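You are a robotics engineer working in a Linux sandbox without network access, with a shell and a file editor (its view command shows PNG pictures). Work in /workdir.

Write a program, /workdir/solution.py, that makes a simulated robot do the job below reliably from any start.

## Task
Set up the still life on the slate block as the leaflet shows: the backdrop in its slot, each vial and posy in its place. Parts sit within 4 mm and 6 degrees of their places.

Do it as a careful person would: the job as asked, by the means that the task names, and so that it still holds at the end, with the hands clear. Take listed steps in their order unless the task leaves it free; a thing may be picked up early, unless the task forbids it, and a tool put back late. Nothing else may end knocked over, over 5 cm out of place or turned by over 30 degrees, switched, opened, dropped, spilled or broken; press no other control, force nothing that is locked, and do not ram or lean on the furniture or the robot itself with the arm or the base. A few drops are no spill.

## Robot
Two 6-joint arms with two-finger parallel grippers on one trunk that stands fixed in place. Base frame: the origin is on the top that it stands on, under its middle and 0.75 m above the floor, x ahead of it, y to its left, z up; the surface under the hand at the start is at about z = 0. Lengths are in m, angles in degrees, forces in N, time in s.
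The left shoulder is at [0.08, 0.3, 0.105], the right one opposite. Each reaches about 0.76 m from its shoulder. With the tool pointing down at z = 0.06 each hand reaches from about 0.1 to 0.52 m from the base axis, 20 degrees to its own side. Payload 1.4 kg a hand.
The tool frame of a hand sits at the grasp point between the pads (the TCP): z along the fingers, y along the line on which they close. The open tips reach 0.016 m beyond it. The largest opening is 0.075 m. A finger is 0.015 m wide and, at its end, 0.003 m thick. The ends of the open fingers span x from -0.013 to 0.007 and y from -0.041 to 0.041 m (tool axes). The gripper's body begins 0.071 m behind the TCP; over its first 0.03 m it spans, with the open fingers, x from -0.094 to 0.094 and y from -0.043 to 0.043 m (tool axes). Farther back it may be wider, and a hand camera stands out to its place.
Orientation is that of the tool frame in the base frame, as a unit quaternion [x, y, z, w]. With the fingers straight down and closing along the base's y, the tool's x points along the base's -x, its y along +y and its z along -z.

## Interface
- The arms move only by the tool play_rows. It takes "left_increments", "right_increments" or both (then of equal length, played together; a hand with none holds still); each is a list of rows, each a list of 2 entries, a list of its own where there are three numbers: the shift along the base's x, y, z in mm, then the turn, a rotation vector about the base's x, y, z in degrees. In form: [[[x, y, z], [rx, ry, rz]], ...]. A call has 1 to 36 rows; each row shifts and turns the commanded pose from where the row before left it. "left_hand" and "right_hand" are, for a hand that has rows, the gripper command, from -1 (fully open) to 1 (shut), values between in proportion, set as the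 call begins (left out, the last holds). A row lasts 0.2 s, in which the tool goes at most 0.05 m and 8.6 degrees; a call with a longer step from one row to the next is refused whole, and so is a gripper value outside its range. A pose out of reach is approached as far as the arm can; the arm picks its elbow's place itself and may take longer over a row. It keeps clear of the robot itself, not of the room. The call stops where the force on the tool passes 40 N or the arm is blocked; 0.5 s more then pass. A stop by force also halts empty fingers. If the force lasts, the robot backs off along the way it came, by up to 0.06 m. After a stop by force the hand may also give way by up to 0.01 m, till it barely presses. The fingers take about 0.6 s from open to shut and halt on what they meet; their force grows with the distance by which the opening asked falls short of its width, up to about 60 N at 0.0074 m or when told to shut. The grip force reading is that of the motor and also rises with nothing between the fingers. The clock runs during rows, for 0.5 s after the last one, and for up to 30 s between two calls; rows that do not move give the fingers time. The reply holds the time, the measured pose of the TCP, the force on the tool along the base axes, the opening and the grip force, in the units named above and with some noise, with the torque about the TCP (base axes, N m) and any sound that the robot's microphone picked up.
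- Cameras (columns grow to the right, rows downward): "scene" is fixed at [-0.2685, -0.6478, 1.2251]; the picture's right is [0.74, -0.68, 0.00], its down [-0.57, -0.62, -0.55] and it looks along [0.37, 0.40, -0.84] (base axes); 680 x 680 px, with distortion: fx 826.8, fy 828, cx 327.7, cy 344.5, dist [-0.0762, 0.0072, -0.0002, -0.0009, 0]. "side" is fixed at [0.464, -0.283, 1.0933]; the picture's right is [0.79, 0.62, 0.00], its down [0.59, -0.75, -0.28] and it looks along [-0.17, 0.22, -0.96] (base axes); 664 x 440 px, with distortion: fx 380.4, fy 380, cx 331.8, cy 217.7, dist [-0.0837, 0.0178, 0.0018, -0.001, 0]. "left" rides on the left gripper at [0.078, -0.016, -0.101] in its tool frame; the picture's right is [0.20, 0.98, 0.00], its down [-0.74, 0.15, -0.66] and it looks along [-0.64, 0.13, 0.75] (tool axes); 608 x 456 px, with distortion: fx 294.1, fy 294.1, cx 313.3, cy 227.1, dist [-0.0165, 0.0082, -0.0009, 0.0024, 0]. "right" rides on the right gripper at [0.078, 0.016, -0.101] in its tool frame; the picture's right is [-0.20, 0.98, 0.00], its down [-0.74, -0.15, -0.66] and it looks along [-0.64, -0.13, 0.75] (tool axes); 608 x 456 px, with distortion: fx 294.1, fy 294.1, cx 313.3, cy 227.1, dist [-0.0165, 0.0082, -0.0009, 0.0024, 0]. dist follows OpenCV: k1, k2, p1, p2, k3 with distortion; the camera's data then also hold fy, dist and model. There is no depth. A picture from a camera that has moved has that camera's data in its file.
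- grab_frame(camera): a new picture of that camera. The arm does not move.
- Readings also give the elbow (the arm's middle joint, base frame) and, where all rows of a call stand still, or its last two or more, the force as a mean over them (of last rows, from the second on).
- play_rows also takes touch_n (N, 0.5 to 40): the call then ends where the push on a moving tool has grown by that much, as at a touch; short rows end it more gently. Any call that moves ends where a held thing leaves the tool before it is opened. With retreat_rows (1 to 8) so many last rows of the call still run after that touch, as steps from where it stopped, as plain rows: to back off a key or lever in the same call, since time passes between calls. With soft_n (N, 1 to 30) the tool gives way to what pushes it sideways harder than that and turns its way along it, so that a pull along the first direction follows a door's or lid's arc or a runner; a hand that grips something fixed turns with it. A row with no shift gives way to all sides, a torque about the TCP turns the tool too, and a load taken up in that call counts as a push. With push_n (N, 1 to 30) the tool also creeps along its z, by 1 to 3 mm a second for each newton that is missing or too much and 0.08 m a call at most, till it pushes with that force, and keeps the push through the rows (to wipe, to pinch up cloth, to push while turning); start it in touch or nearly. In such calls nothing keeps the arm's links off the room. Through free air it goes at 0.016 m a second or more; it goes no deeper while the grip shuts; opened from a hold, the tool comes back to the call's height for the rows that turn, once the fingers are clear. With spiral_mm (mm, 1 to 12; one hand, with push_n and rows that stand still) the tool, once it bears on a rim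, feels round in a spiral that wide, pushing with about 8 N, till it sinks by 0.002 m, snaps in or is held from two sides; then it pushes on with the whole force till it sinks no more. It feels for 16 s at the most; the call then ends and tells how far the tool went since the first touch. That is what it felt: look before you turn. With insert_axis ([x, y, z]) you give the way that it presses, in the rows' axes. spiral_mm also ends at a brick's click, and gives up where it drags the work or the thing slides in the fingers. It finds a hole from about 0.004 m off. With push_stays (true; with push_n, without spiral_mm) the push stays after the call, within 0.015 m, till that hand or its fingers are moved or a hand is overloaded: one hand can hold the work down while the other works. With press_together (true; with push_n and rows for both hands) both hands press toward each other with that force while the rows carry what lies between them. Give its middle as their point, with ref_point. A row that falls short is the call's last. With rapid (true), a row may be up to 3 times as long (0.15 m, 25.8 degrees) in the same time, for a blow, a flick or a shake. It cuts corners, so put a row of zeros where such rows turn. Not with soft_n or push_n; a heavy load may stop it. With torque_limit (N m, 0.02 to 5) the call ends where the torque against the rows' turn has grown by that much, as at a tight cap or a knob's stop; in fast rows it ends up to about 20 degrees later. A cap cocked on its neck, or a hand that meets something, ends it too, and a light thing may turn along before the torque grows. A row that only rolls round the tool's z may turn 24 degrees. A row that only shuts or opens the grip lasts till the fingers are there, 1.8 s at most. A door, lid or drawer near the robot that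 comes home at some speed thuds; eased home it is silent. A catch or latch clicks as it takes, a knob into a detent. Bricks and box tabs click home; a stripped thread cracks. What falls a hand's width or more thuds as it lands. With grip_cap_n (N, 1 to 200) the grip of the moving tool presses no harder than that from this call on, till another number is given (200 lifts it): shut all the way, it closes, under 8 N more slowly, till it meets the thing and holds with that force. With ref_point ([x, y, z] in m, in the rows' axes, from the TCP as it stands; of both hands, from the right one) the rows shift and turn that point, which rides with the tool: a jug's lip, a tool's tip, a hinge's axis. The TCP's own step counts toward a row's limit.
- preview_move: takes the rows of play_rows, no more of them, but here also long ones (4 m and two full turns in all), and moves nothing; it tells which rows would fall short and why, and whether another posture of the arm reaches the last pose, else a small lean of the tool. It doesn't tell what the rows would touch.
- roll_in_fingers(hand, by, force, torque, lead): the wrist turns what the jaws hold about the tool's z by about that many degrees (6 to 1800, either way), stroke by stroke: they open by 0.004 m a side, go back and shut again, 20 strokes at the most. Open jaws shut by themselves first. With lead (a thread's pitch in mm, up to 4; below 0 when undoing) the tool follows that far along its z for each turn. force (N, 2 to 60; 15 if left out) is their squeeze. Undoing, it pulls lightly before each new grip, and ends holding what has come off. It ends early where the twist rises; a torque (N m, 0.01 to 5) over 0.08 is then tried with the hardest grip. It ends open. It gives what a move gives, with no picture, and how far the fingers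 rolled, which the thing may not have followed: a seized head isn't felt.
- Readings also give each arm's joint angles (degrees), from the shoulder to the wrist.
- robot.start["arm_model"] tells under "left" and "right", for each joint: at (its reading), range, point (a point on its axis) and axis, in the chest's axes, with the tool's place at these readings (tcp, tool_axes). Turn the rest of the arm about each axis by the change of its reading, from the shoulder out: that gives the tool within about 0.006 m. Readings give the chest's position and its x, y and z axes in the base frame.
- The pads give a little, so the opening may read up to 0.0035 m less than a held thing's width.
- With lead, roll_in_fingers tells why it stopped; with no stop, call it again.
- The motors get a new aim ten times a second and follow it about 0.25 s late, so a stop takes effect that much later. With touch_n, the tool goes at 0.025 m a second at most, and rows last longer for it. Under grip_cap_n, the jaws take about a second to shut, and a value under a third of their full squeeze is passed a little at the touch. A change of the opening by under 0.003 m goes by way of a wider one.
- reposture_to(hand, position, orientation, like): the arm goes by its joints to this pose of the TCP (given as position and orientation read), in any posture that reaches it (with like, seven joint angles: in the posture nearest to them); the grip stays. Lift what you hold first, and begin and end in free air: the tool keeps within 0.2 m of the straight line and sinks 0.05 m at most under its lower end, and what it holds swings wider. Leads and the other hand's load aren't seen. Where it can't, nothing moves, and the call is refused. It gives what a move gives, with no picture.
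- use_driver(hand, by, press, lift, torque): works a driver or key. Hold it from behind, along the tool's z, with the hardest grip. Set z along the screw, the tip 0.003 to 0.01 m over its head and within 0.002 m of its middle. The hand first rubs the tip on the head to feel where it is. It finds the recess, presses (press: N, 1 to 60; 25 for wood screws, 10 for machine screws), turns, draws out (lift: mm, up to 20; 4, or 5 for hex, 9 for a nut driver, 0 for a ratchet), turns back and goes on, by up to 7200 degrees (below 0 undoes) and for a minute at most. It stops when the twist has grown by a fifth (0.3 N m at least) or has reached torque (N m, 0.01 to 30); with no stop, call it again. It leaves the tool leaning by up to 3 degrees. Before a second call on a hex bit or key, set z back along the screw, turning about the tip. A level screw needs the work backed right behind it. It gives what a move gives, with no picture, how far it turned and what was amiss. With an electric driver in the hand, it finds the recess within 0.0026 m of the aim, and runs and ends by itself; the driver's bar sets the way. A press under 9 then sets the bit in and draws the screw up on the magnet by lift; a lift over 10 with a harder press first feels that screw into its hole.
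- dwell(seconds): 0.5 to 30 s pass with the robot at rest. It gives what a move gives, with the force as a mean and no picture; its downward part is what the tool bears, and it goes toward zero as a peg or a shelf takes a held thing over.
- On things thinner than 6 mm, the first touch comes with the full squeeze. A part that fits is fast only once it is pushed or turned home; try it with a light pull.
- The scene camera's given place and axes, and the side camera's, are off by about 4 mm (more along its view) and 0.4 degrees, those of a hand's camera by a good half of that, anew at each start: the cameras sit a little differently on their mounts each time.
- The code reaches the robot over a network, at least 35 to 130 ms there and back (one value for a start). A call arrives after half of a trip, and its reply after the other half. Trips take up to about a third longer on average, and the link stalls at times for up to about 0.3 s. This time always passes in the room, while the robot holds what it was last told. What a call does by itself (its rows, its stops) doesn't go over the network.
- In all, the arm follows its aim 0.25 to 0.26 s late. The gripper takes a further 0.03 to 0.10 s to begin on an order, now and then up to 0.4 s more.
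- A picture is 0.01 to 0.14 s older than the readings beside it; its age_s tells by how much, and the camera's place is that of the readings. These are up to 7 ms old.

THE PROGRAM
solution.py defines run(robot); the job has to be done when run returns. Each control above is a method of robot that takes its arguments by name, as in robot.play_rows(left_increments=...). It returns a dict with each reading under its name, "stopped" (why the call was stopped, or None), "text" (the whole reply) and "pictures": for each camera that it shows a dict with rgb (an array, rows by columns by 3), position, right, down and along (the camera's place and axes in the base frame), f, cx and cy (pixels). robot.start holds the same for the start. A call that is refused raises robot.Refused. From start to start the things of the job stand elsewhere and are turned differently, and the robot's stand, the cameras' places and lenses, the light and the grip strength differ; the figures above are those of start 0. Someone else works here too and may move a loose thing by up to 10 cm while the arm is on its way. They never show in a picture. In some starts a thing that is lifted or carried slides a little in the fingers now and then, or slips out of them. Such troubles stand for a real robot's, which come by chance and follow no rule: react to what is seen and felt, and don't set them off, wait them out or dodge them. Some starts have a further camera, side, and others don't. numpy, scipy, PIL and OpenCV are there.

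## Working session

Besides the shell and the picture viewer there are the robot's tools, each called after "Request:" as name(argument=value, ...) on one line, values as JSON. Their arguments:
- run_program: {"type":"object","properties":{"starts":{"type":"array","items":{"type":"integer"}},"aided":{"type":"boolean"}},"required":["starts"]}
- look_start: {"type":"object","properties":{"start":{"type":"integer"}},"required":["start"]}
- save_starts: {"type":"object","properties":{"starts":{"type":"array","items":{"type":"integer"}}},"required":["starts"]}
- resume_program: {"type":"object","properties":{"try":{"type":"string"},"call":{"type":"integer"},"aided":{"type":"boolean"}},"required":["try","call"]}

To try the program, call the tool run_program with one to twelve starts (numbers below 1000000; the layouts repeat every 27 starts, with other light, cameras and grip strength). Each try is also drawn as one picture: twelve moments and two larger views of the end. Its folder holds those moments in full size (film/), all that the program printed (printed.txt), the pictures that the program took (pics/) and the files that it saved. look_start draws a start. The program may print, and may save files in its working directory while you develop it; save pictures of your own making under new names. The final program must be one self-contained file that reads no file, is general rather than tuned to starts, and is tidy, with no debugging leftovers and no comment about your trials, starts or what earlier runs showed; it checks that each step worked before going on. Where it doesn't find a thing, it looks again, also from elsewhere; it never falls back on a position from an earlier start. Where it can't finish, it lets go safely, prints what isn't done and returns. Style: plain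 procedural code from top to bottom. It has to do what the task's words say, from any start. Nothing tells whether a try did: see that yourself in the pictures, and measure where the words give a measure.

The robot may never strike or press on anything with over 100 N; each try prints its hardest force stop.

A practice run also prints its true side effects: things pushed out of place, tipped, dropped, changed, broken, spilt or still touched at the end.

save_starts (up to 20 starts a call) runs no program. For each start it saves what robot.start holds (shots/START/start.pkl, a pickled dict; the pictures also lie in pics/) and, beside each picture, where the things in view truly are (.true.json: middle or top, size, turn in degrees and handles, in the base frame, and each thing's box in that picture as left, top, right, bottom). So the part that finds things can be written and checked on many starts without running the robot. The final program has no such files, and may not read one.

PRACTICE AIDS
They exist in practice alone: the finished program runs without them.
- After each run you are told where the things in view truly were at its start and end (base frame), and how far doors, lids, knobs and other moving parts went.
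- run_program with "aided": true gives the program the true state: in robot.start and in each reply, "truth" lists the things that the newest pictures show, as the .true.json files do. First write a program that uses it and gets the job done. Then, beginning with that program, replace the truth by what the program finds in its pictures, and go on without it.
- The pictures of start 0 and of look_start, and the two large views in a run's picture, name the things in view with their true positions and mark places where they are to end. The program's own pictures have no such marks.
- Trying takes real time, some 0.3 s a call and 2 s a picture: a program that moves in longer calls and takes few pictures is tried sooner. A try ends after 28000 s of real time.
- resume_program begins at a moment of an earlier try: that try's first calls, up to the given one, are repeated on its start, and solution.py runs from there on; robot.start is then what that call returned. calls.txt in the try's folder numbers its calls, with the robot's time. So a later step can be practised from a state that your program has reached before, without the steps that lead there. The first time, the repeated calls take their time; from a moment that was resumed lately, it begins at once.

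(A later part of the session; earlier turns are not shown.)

```bash
cd /workdir && cat build.py dev.py ed.py an.py fake.py tools.py tmp/x2.py tmp/x3.py tmp/c.py tmp/t14.py
```

```text
import glob,re,sys
parts=[]
for f in sorted(glob.glob('/workdir/src/[a-z]_*.py')):
    s=re.sub(r'^from [a-z]_\w+ import \*\n','',open(f).read(),flags=re.M)
    if len(sys.argv)==1: s=re.sub(r'^.*# DEV\n','',s,flags=re.M)
    parts.append(s.strip('\n'))
for f in sys.argv[1:]: parts.append(open(f).read())
open('/workdir/solution.py','w').write('\n\n\n'.join(parts)+'\n')
compile(open('/workdir/solution.py').read(),'solution.py','exec')
import pickle, time, os, traceback
np.set_printoptions(precision=2,suppress=True,linewidth=190)
DEV={'calls':0,'n':0}
def log(*a):
    with open('dev.txt','a') as f: print('[%d %.0fs cpu%.0f]'%(DEV['calls'],DEV.get('clock',0),time.process_time()),*a,file=f)
class Wrap:
    def __init__(s,r): s.r=r; s.start=r.start; s.Refused=r.Refused
    def __getattr__(s,k):
        def f(**kw):
            out=getattr(s.r,k)(**kw); DEV['calls']+=1; DEV['clock']=out.get('clock',DEV.get('clock',0))
            if out.get('truth'): DEV['truth']=out['truth']
            with open('calls.pkl','ab') as g: pickle.dump((DEV['calls'],k,kw,{a:b for a,b in out.items() if a!='pictures'}),g)
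            if out.get('stopped'): log('STOPPED',out['stopped'])
            return out
        return f
_make_view=make_view
def make_view(name,picture):
    v=_make_view(name,picture); DEV['n']+=1; os.makedirs('v',exist_ok=True)
    v['file']='v/%03d_%s.png'%(DEV['n'],name); v['call']=DEV['calls']; v['dir']=os.getcwd()
    cv2.imwrite(v['file'],np.asarray(picture['rgb'],np.uint8)[...,::-1]); return v
_mask=mask_robot
def mask_robot(view,joints,widths,mount):
    view['robot']=(dict(joints),dict(widths),mount); _mask(view,joints,widths,mount); DEV.setdefault('views',[]).append(view)
def save(job,tag):
    maps=[(v,v['maps']) for v in DEV['views']]
    for v,_ in maps: v['maps']={}
    pickle.dump(({k:x for k,x in job.items() if k!='robot'},STAND,JOINT_OFFSET,DEV),open('job_%03d_%s.pkl'%(DEV['calls'],tag),'wb'))
    for v,m in maps: v['maps']=m
    log('saved',tag)
def revive(v):
    v['maps']={'rgb':cv2.GaussianBlur(cv2.imread(v['dir']+'/'+v['file'])[...,::-1].astype(np.float32),(0,0),0.7)}; _mask(v,*v['robot'])
def restore(robot,path):
    job,a,b,c=pickle.load(open(path,'rb')); STAND.update(a); JOINT_OFFSET.update(b); DEV.update(c); job['robot']=robot
    for v in job['views']: revive(v)
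    if robot: take_readings(job,{k:v for k,v in robot.start.items() if k!='pictures'}) if 'left_position' in robot.start else None
    return job
_sight=sight
def sight(job,view,name):
    n=len(job.get('log',[])); r=_sight(job,view,name)
    if len(job.get('log',[]))>n:
        f=job['log'][-1][2]; f['verdict']=r
        with open('sight.txt','a') as g: print(DEV['calls'],view['file'],name,r,f['hits'],f['visible'],file=g)
    return r
MM=np.array([1e3]*3+[57.3]*3)
def mm(a,b): return np.r_[(a-b)[:3,3]*1e3,np.degrees(turn_vector(a[:3,:3]@b[:3,:3].T))].round(1)
def gs(g): return '(%d,%d,%d)'%(g[0,3]*1000,g[2,3]*1000,round(np.degrees(np.arctan2(g[0,2],-g[2,2]))))
def sub(f,*pairs):
    s=open('/workdir/src/'+f).read()
    for a,b in pairs:
        assert s.count(a)>=1,(f,a); s=s.replace(a,b)
    open('/workdir/src/'+f,'w').write(s)
def fn(f,name,text):
    s=open('/workdir/src/'+f).read()+'\n\n'
    i=s.index('\ndef '+name+'(')+1; j=s.index('\n\n\n',i)+3
    s=s[:i]+(text.strip('\n')+'\n\n\n' if text.strip() else '')+s[j:]
    open('/workdir/src/'+f,'w').write(s.rstrip('\n')+'\n')
import sys,os,glob; sys.path[:0]=['/workdir']
from tools import load,true_world,perr,mont
import re as _re
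for _f in sorted(glob.glob('/workdir/src/[a-z]_*.py')): exec(compile(_re.sub(r'^from [a-z]_\w+ import \*','',open(_f).read(),flags=_re.M),_f,'exec'))
exec(open('/workdir/dev.py').read())
os.makedirs('/workdir/tmp/dry',exist_ok=True); os.chdir('/workdir/tmp/dry')
def calls(run):
    out=[]
    with open('/workdir/runs/%s/calls.pkl'%run,'rb') as f:
        while True:
            try: out.append(pickle.load(f))
            except EOFError: return out
def getjob(run,tag='end'): return restore(None,sorted(glob.glob('/workdir/runs/%s/job_*%s*.pkl'%(run,tag)))[-1])
def img(v): return np.ascontiguousarray(cv2.imread(v['dir']+'/'+v['file'])[...,::-1])
def overlay(v,name,pose,size=300,text=''):
    S=fine_outline(name,pose,v); P=np.vstack([s[0] for s in S]); uv=project(v,apply(pose,P)); im=img(v)
    ok=(uv>0).all(1)&(uv<im.shape[1::-1]).all(1)
    if not ok.any(): return np.zeros((size,size,3),np.uint8)
    c=(uv[ok].min(0)+uv[ok].max(0))/2; r=max((uv[ok].max(0)-uv[ok].min(0)).max()*.6,15); k=size/2/r
    A=np.array([[k,0,size/2-k*c[0]],[0,k,size/2-k*c[1]]]); out=cv2.warpAffine(im,A,(size,size),flags=cv2.INTER_CUBIC)
    if not v['maps']: revive(v)
    _,e,_,seen,found=trace(v,inverse(v['pose'])@pose,S,2)
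    for p,q,s,f in zip(uv[ok],e[ok],seen[ok],found[ok]):
        col=(0,0,255) if not s else (0,255,0) if f and np.linalg.norm(p-q)<.9 else (255,0,0)
        cv2.circle(out,tuple(np.round((A@np.r_[p,1])*8).astype(int).tolist()),8,col,-1,cv2.LINE_AA,3)
    cv2.putText(out,text,(2,12),0,.42,(255,255,0),1); return out
# kinematic stand-in with oracle sight: catches crashes and planning failures
import sys,os; sys.path[:0]=['/workdir']
from tools import load,full_world,LAY
exec(compile(open('/workdir/solution.py').read(),'/workdir/solution.py','exec'))
os.makedirs('/workdir/tmp/dry',exist_ok=True); os.chdir('/workdir/tmp/dry')
class Fake:
    Refused=KeyError
    def __init__(s,n):
        s.start=load(n); s.r={k:v for k,v in s.start.items() if k!='pictures'}; s.W=full_world(n); s.r['stopped']=None; s.r['text']=''; s.pics=0; s.worst=1
        s.T={h:frame(Rotation.from_quat(s.r[h+'_orientation']).as_matrix(),s.r[h+'_position']) for h in HANDS}; s.q={h:motor_angles(h,s.T[h]) for h in HANDS}
    def play_rows(s,**kw):
        for h in HANDS:
            rows=kw.get(h+'_increments',[]); assert len(rows)<=36
            for d,r in rows:
                assert np.linalg.norm(d)<50 and np.linalg.norm(r)<8.6
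                s.T[h]=frame(turn(np.radians(r))@s.T[h][:3,:3],s.T[h][:3,3]+np.array(d)/1000); s.r['clock']+=.2
                q=motor_angles(h,s.T[h]); s.q[h]=np.clip(s.q[h],q-.85*STICTION,q+.85*STICTION)
            if h+'_hand' in kw: s.r[h+'_width']=(1-kw[h+'_hand'])*.0375 or THICKNESS[kind_of(CUR[0])]-.001
            if rows and 'push_n' in kw: s.T[h]=shifted(motor_pose(h,s.q[h]),-.018*UP); s.q[h]=motor_angles(h,s.T[h])
            T=motor_pose(h,s.q[h]); s.r[h+'_position']=T[:3,3]; s.r[h+'_orientation']=Rotation.from_matrix(T[:3,:3]).as_quat()
        s.r['clock']+=.6; return dict(s.r)
CUR=[None]; Wrap=lambda r:r
def save(*a): pass
LOGS=[]
def log(*a): LOGS.append(a)
def take_view(job,*a): job['robot'].pics+=1
def find_all(job):
    for n,P in job['robot'].W.items():
        if n in THINGS: expect(job,n,P)
        else: job['world'][n]=P
    return True
def sight(job,v,n): return 1
def adjust(job): pass
def search(v,n,p,*a,**k): return p[0],1
_rg=reach_and_grip
def reach_and_grip(job,name,*a): CUR[0]=name; return _rg(job,name,*a)
_fw=find_way
def find_way(*a):
    t=time.time(); w=_fw(*a)
    if time.time()-t>2 or w is None: print('   slow way %.1fs'%(time.time()-t),CUR,w is not None,sys._getframe(2).f_code.co_name,clearance(a[0],np.array(a[1:3]),*a[3:])*1000)
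    return w
for s in (LAY[int(sys.argv[1])::2] if len(sys.argv)==2 else map(int,sys.argv[2:])):
    f=Fake(s); t=time.time(); LOGS.clear(); run(f); print(s,'clock %d pics %d cpu %d plans %d'%(f.r['clock'],f.pics,time.time()-t,sum(a[0]=='PLAN' for a in LOGS)),[a[1:] for a in LOGS if a[0]=='TROUBLE'],flush=True)
    if sys.argv[1]=='v': [print(*a) for a in LOGS]
import pickle, json, numpy as np, cv2, glob, os
def load(s): return pickle.load(open(f'/workdir/shots/{s}/start.pkl','rb'))
def truth(s):
    out={}
    for f in glob.glob(f'/workdir/shots/{s}/pics/*.true.json'):
        for t in json.load(open(f))['things']:
            out[(t['name'],tuple(t['centre']))]=t
    return list(out.values())
def mont(ims,cols,name,scale=1.0):
    h=max(i.shape[0] for i in ims); w=max(i.shape[1] for i in ims)
    rows=(len(ims)+cols-1)//cols
    M=np.zeros((rows*h,cols*w,3),np.uint8)
    for k,i in enumerate(ims):
        if i.ndim==2: i=np.dstack([i]*3)
        M[(k//cols)*h:(k//cols)*h+i.shape[0],(k%cols)*w:(k%cols)*w+i.shape[1]]=i
    if scale!=1: M=cv2.resize(M,None,fx=scale,fy=scale,interpolation=cv2.INTER_AREA if scale<1 else cv2.INTER_CUBIC)
    cv2.imwrite('/workdir/tmp/'+name,M[...,::-1])
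import sys; sys.path.insert(0,'/workdir/src')
NAMES={'slate block':'block','backdrop board':'board','short glass vial':'green','medium glass vial':'blue','tall glass vial':'orange','pink dried posy':'pink','teal dried posy':'teal','yellow dried posy':'yellow','stem rest':'rest','still life leaflet':'leaflet','slotted block':'holder'}
def true_world(T):
    from a_kin import flat_frame,frame,about
    if isinstance(T,int): T=truth(T)
    W={}; bd=[t for t in T if t['name']=='clear pane']
    for t in T:
        n=NAMES.get(t['name']); c=t['centre']
        if n is None or (n=='holder' and (c[1]>0.6 or c[0]<0.05)): continue
        P=flat_frame(c[0],c[1],np.radians(t['yaw']))
        if n=='board': P[2,3]=0.006
        if 'posy' in t['name']: P=P@frame(about(1,np.pi/2),(-0.105,0,0.02))
        W[n]=P
    return W
LAY=[s for s in range(27) if s!=22]
def perr(n,P,T):
    from a_kin import apply,inverse
    c=(0,0,.105) if n in('pink','teal','yellow') else (0,0,0)
    d=np.linalg.norm((apply(P,c)-apply(T,c))[:2])*1000
    if n in('blue','green','orange'): return d,0
    k=2 if n in('pink','teal','yellow') else 0
    x=P[:3,k]@T[:3,k]
    if n in('board','rest','holder'): x=abs(x)
    return d,np.degrees(np.arccos(np.clip(x,-1,1)))

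def read_joints(hand, reply):
    angles = np.delete(reply[hand + "_joint angles"], 2) - np.array([0, 0, 90, 0, 90, 0])
    return np.radians(angles) * {"left": np.array([-1, 1, 1, 1, 1, -1]), "right": np.array([1, 1, 1, 1, -1, 1])}[hand]
def full_world(s):
    TB={**pickle.load(open('/workdir/tmp/tables0.pkl','rb')),**pickle.load(open('/workdir/tmp/tables1.pkl','rb'))}
    W=true_world(s); W['table']=TB[s]['table']
    for n in TB[s]: W.setdefault(n,TB[s][n])
    return W
np.set_printoptions(precision=2,suppress=True,linewidth=190)
def run(robot):
    job=begin(Wrap(robot))
    try:
        survey(job); calibrate(job); save(job,'cal')
        for names in (('board',),VIALS,POSIES):
            while set(names)-job['done']:
                name=next_part(dict(job,q=PARKED),[n for n in names if n not in job['done']])
                for k in range(3):
                    if name not in job['done']: bring(job,name)
                job['done'].add(name)
        for h in HANDS: park(job,h)
    except Exception: print(traceback.format_exc()[-600:])
    save(job,'end')
def trial(job,hand,name,mouth,off,wig=True):
    grip=job['held'][hand][1]; M=mouth@nudge(np.r_[off,np.zeros(6-len(off))]/MM); loc=lambda:(six_of(inverse(mouth)@job['world'][name])*MM).round(1)
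    settle(job,hand,shifted(M,.006*UP)@grip,.003,1.2)
    glide(job,hand,shifted(M,.0015*UP)@grip,.002); a=loc()
    glide(job,hand,shifted(M,-.007*UP)@grip,.002); b=loc(); f=job['reply'][hand+'_contact_force']; c=''
    if b[2]>-4 and wig:
        c=[]
        for r in (.001,.002):
            t=np.arange(17)*np.pi/4
            follow(job,hand,joints_for(hand,shifted(M,np.c_[r*np.cos(t),r*np.sin(t),-.007+0*t])@grip)[0]); carry_along(job,hand); c.append(loc()[:3])
            if c[-1][2]<-4: break
    log('T',off,a,b,f,*c)
    glide(job,hand,shifted(job['world'][name],(mouth[2,3]+.006-job['world'][name][2,3])*UP)@grip,.004)
def insert(job,hand,name,parts,leave):
    grip=job['held'][hand][1]; mouth=parts[-1]@frame(position=-0.01*UP)
    for off in ((0,0),(0,.8),(0,-.8),(0,1.6),(0,-1.6),(.8,0),(-.8,0),(1.6,0),(-1.6,0)): trial(job,hand,name,mouth,off)
    settle(job,hand,shifted(mouth,.006*UP)@grip,.003,1.2)
    glide(job,hand,shifted(mouth,-.007*UP)@grip,.002)
    for r in (.001,.002,.003):
        if job['world'][name][2,3]>mouth[2,3]-.004:
            t=np.arange(17)*np.pi/4; follow(job,hand,joints_for(hand,shifted(mouth,np.c_[r*np.cos(t),r*np.sin(t),-.007+0*t])@grip)[0]); carry_along(job,hand)
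    for d in (.012,.017,.021,.025):
        glide(job,hand,shifted(mouth,-d*UP)@grip,.002); log('deep',d,mm(job['world'][name],mouth),job['reply'][hand+'_contact_force'])
    let_go(job,hand,tool_of(job,hand)@leave); job['world'][name]=place_of(name,job['world']['block']); look(job,OTHER[hand]); job['done'].add(name)
def run(robot):
    job=restore(Wrap(robot),'/workdir/runs/009_start10/job_077_board.pkl')
    try:
        insert(job,*job['todo']); bring(job,'blue'); save(job,'afterblue')
    except Exception: print(traceback.format_exc()[-300:])
    save(job,'end')
exec(open('/workdir/an.py').read())
C=calls(sys.argv[1])
for n,k,kw,o in C:
    if int(sys.argv[2])<=n<=int(sys.argv[3]) and k=='play_rows':
        h='left' if 'left_increments' in kw else 'right'
        print(n,h[0],len(kw[h+'_increments']),{a:b for a,b in kw.items() if 'incr' not in a},o['clock'],np.array(o[h+'_position'])*1000,'F',np.array(o[h+'_contact_force']),'T',np.array(o[h+'_ft_torque']),o[h+'_width'],o[h+'_grasp_force'],[l for l in o['text'].split('\n') if l[:4] not in('left','righ','ches','cloc','trut')])
import sys,time; sys.path[:0]=['/workdir','/workdir/src']
from tools import *; from e_plan import *
def gs(c):
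    if 'grip' not in c: return 'NONE'
    g=c['grip']; return '%s(%d,%d,%d)'%(c['hand'][0],g[0,3]*1000,g[2,3]*1000,round(np.degrees(np.arctan2(g[0,2],-g[2,2]))))
for s in LAY[int(sys.argv[1])::2] if len(sys.argv)==2 else map(int,sys.argv[2:]):
    W=full_world(s); job={'world':W,'q':dict(PARKED)}; t=time.time(); line='%2d'%s
    sc,p,_=plan_transfer(job,'board'); line+=' B %d %s'%(sc*1000,gs(p))
    for k in range(3):
        if 'grip' not in p: break
        r=rate(job,p['hand'],'board',place_of('board',W['block']),p['grip'][None],True)[0]
        if r['score']>0.6*sc: line+=' ->%d'%(r['score']*1000); break
        p=plan_handover(job,p['hand'],'board',p['grip']); line+=' H%d %s'%(p['score']*1000,gs(p))
    W['board']=place_of('board',W['block'])
    for names in(VIALS,POSIES):
        names=list(names); line+=' [%ds]\n     '%(time.time()-t)
        while names:
            n=next_part(job,names) if len(names)>1 else names[0]; names.remove(n); line+=' | '+n
            for k in range(3):
                sc,p,spot=plan_transfer(job,n); line+=' %d %s'%(sc*1000,gs(p))
                if spot is None: break
                W[n]=spot
            W[n]=place_of(n,W['block'])
    print(line,'[%ds]'%(time.time()-t),flush=True)
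```

```bash
cd /workdir && ls runs/010_start10 runs/010_start10/film runs/010_start10/v && cat runs/010_start10/dev.txt; nproc; free -g
```

```text
runs/010_start10:
calls.pkl
calls.txt
dev.txt
film
film.png
job_159_blue.pkl
job_243_afterblue.pkl
job_243_end.pkl
pics
printed.txt
sight.txt
solution.py
v

runs/010_start10/film:
00_0s.png
01_28s.png
02_73s.png
03_107s.png
04_146s.png
05_193s.png
06_245s.png
07_307s.png
08_387s.png
09_455s.png
10_567s.png
11_667s.png

runs/010_start10/v:
035_left.png
036_right.png
037_left.png
038_right.png
039_scene.png
040_left.png
[80 212s cpu1] T (0, 0) [-2.   0.2  2.2  0.2  0.2 -0.2] [ 0.  -0.7 -8.9  0.2  0.  -0.3] [1.4, -0.7, -0.4]
[87 233s cpu1] T (0, 0.8) [-1.3  2.2  2.2  0.2  0.2  0. ] [ 0.5  1.2 -0.4 -0.1 -0.4  0.2] [2.9, -0.3, 3.8] [ 2.1 -0.2 -0.1] [ 2.2 -0.4 -0.1]
[91 240s cpu1] T (0, -0.8) [ 0.4 -0.7  0.6  0.3 -0.2  0.1] [-0.  -1.3 -7.1  0.4 -0.2  0. ] [2.4, -1.0, 1.2]
[97 257s cpu1] T (0, 1.6) [-0.6  1.8  0.4  0.3 -0.1 -0.1] [ 0.7  1.3 -0.9 -0.2 -0.5 -0.2] [-0.9, 0.5, 0.2] [ 1.7 -0.5 -0.1] [ 2.  -0.9 -0.2]
[101 265s cpu1] T (0, -1.6) [ 0.7 -0.4  3.3  0.1 -0.4  0.1] [ 0.  -1.8 -7.5  0.3 -0.3  0. ] [1.7, 0.2, 0.1]
[108 285s cpu1] T (0.8, 0) [ 1.   0.4  0.8  0.3 -0.2 -0.1] [ 1.6 -0.4 -0.6 -0.2 -0.6 -0.1] [-0.7, -0.3, 0.7] [ 3.9 -1.4 -0.1] [ 1.6 -1.9 -6.4]
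[114 302s cpu2] T (-0.8, 0) [-0.3 -0.5  0.5  0.2 -0.5  0. ] [-0.2 -0.2 -0.7 -0.5 -0.6  0.2] [0.2, 0.1, 1.5] [ 1.  -0.7 -0.1] [ 2.  -1.5 -6.6]
[120 320s cpu2] T (1.6, 0) [ 3.1  0.3  3.5  0.2 -0.6  0.3] [ 3.8  0.3 -0.7 -0.1 -0.8  0.3] [1.3, -0.6, 2.8] [ 3.6 -1.  -0.3] [ 4.1 -1.9 -0.1]
[125 333s cpu2] T (-1.6, 0) [ 0.1 -1.2  3.7 -0.1 -0.6  0. ] [-0.4 -1.1 -0.8 -0.2 -0.8  0.1] [0.2, 0.3, 1.1] [ 0.9 -1.4 -5.4]
[132 355s cpu2] deep 0.012 [ 1.7  2.7 -0.8  1.3 -0.7 -0.3] [-0.7, -0.7, 3.2]
[133 358s cpu2] deep 0.017 [ 4.9  6.4 -1.4  1.8 -1.3 -0.3] [-0.2, -1.2, 5.1]
[134 361s cpu2] deep 0.021 [ 5.9  7.8 -1.6  2.1 -1.6  0. ] [-2.4, -1.5, 5.4]
[135 364s cpu2] deep 0.025 [ 6.  10.1 -1.5  2.5 -1.8  0.2] [1.1, -2.0, 7.3]
[139 369s cpu2] PLAN blue 0.019 right (-2,62,-45) None
[143 382s cpu3] blue verdict 1 change [-0.1 -0.1  0.  -0.   0.  -0. ] away miss [ 2.3 -2.2  4.4 -1.   0.2  0.7]
[146 392s cpu3]   glide miss [ 0.5 -0.9  3.4 -1.6  0.3  0.9]
[149 403s cpu3]   settle miss [ 1.  -0.8  1.9 -1.   0.4  0.4]
[151 406s cpu3]   width 0.0189 53.7 miss [ 1.2 -0.8  2.  -0.9  0.3  0.3]
[159 430s cpu4]   measured [{'blue': 1, 'block': 1}, {'blue': 1, 'block': 1}, {'blue': 0, 'block': 0}] in tool [ 0.41  0.38  0.23 -0.01 -0.12 -0.01] sd [0.78 0.76 0.76 0.68 0.37 0.68]
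[159 430s cpu4] saved blue
[166 453s cpu4] T (0, 0) [ 0.5  5.1  1.7  1.3 -1.8  0.5] [-0.8  2.5 -1.9  0.7 -1.5  0.5] [-0.9, 0.0, 0.1] [-0.7  1.1 -1.7] [-0.4  1.4 -4.6]
[174 477s cpu4] T (0, 0.8) [-0.4  3.4  3.7  0.9 -1.5  0.8] [ 0.4  3.7 -1.3  1.1 -1.4  0.9] [-0.8, -2.0, 1.0] [-1.   2.5 -1. ] [-1.4  0.4 -1. ]
[182 501s cpu4] T (0, -0.8) [ 0.8  4.   1.4  1.5 -1.7  0.7] [-0.   1.  -1.7  0.8 -1.5  0.9] [0.9, -0.1, 0.6] [-0.2  0.9 -1.9] [-0.2  1.2 -5. ]
[190 524s cpu4] T (0, 1.6) [ 1.3  3.7  3.2  0.7 -1.7  0.6] [ 0.3  2.6 -1.6  0.6 -1.6  0.7] [-0.5, 0.1, 0.2] [-0.6  1.4 -2.1] [-0.3  0.9 -4. ]
[198 548s cpu4] T (0, -1.6) [ 0.8  0.9  2.6  1.2 -1.7  0.8] [-0.1  0.9 -1.7  0.8 -1.4  0.8] [-0.9, 0.3, 0.6] [-0.4  0.6 -2.7] [-0.4  0.9 -4.8]
[206 571s cpu5] T (0.8, 0) [ 2.3  5.   1.9  1.4 -1.7  0.7] [ 1.3  2.  -1.2  0.6 -1.5  0.9] [-1.0, -0.1, 0.2] [ 0.4  0.7 -2.1] [-0.5  0.9 -3.6]
[214 595s cpu5] T (-0.8, 0) [-1.   4.1  2.7  1.2 -1.7  0.7] [-1.5  2.5 -1.2  0.9 -1.5  1. ] [-0.8, 0.9, 1.4] [-3.2  0.1 -1. ] [-5.3  1.8 -0.5]
[221 614s cpu5] T (1.6, 0) [ 0.6  2.5  3.7  1.1 -1.6  1.1] [ 0.4  1.5 -2.6  0.7 -1.5  1.3] [-0.1, -1.0, 0.7] [-0.1  1.2 -4.9]
[229 638s cpu5] T (-1.6, 0) [-2.4  0.5  4.6  0.4 -1.6  0.9] [-1.1  1.  -1.9  0.9 -1.8  1.2] [-1.9, -0.2, 2.6] [-0.6  0.6 -1.9] [-0.8  0.7 -1.9]
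[236 656s cpu5] deep 0.012 [ 0.4 -2.3 -8.5  0.1  1.6  1.1] [-0.7, -0.7, -0.4]
[237 658s cpu5] deep 0.017 [ -0.2  -1.2 -14.   -0.1   2.    1.4] [0.6, -1.1, -0.8]
[238 660s cpu5] deep 0.021 [ -0.   -1.1 -18.   -0.2   2.1   1.4] [-1.2, -0.7, 0.1]
[239 662s cpu5] deep 0.025 [  0.4  -1.9 -22.7  -0.2   2.    1.4] [-0.8, -1.0, 0.0]
[243 667s cpu5] saved afterblue
[243 667s cpu5] saved end
2
               total        used        free      shared  buff/cache   available
Mem:               3           0           3           0           0           3
Swap:              0           0           0
```

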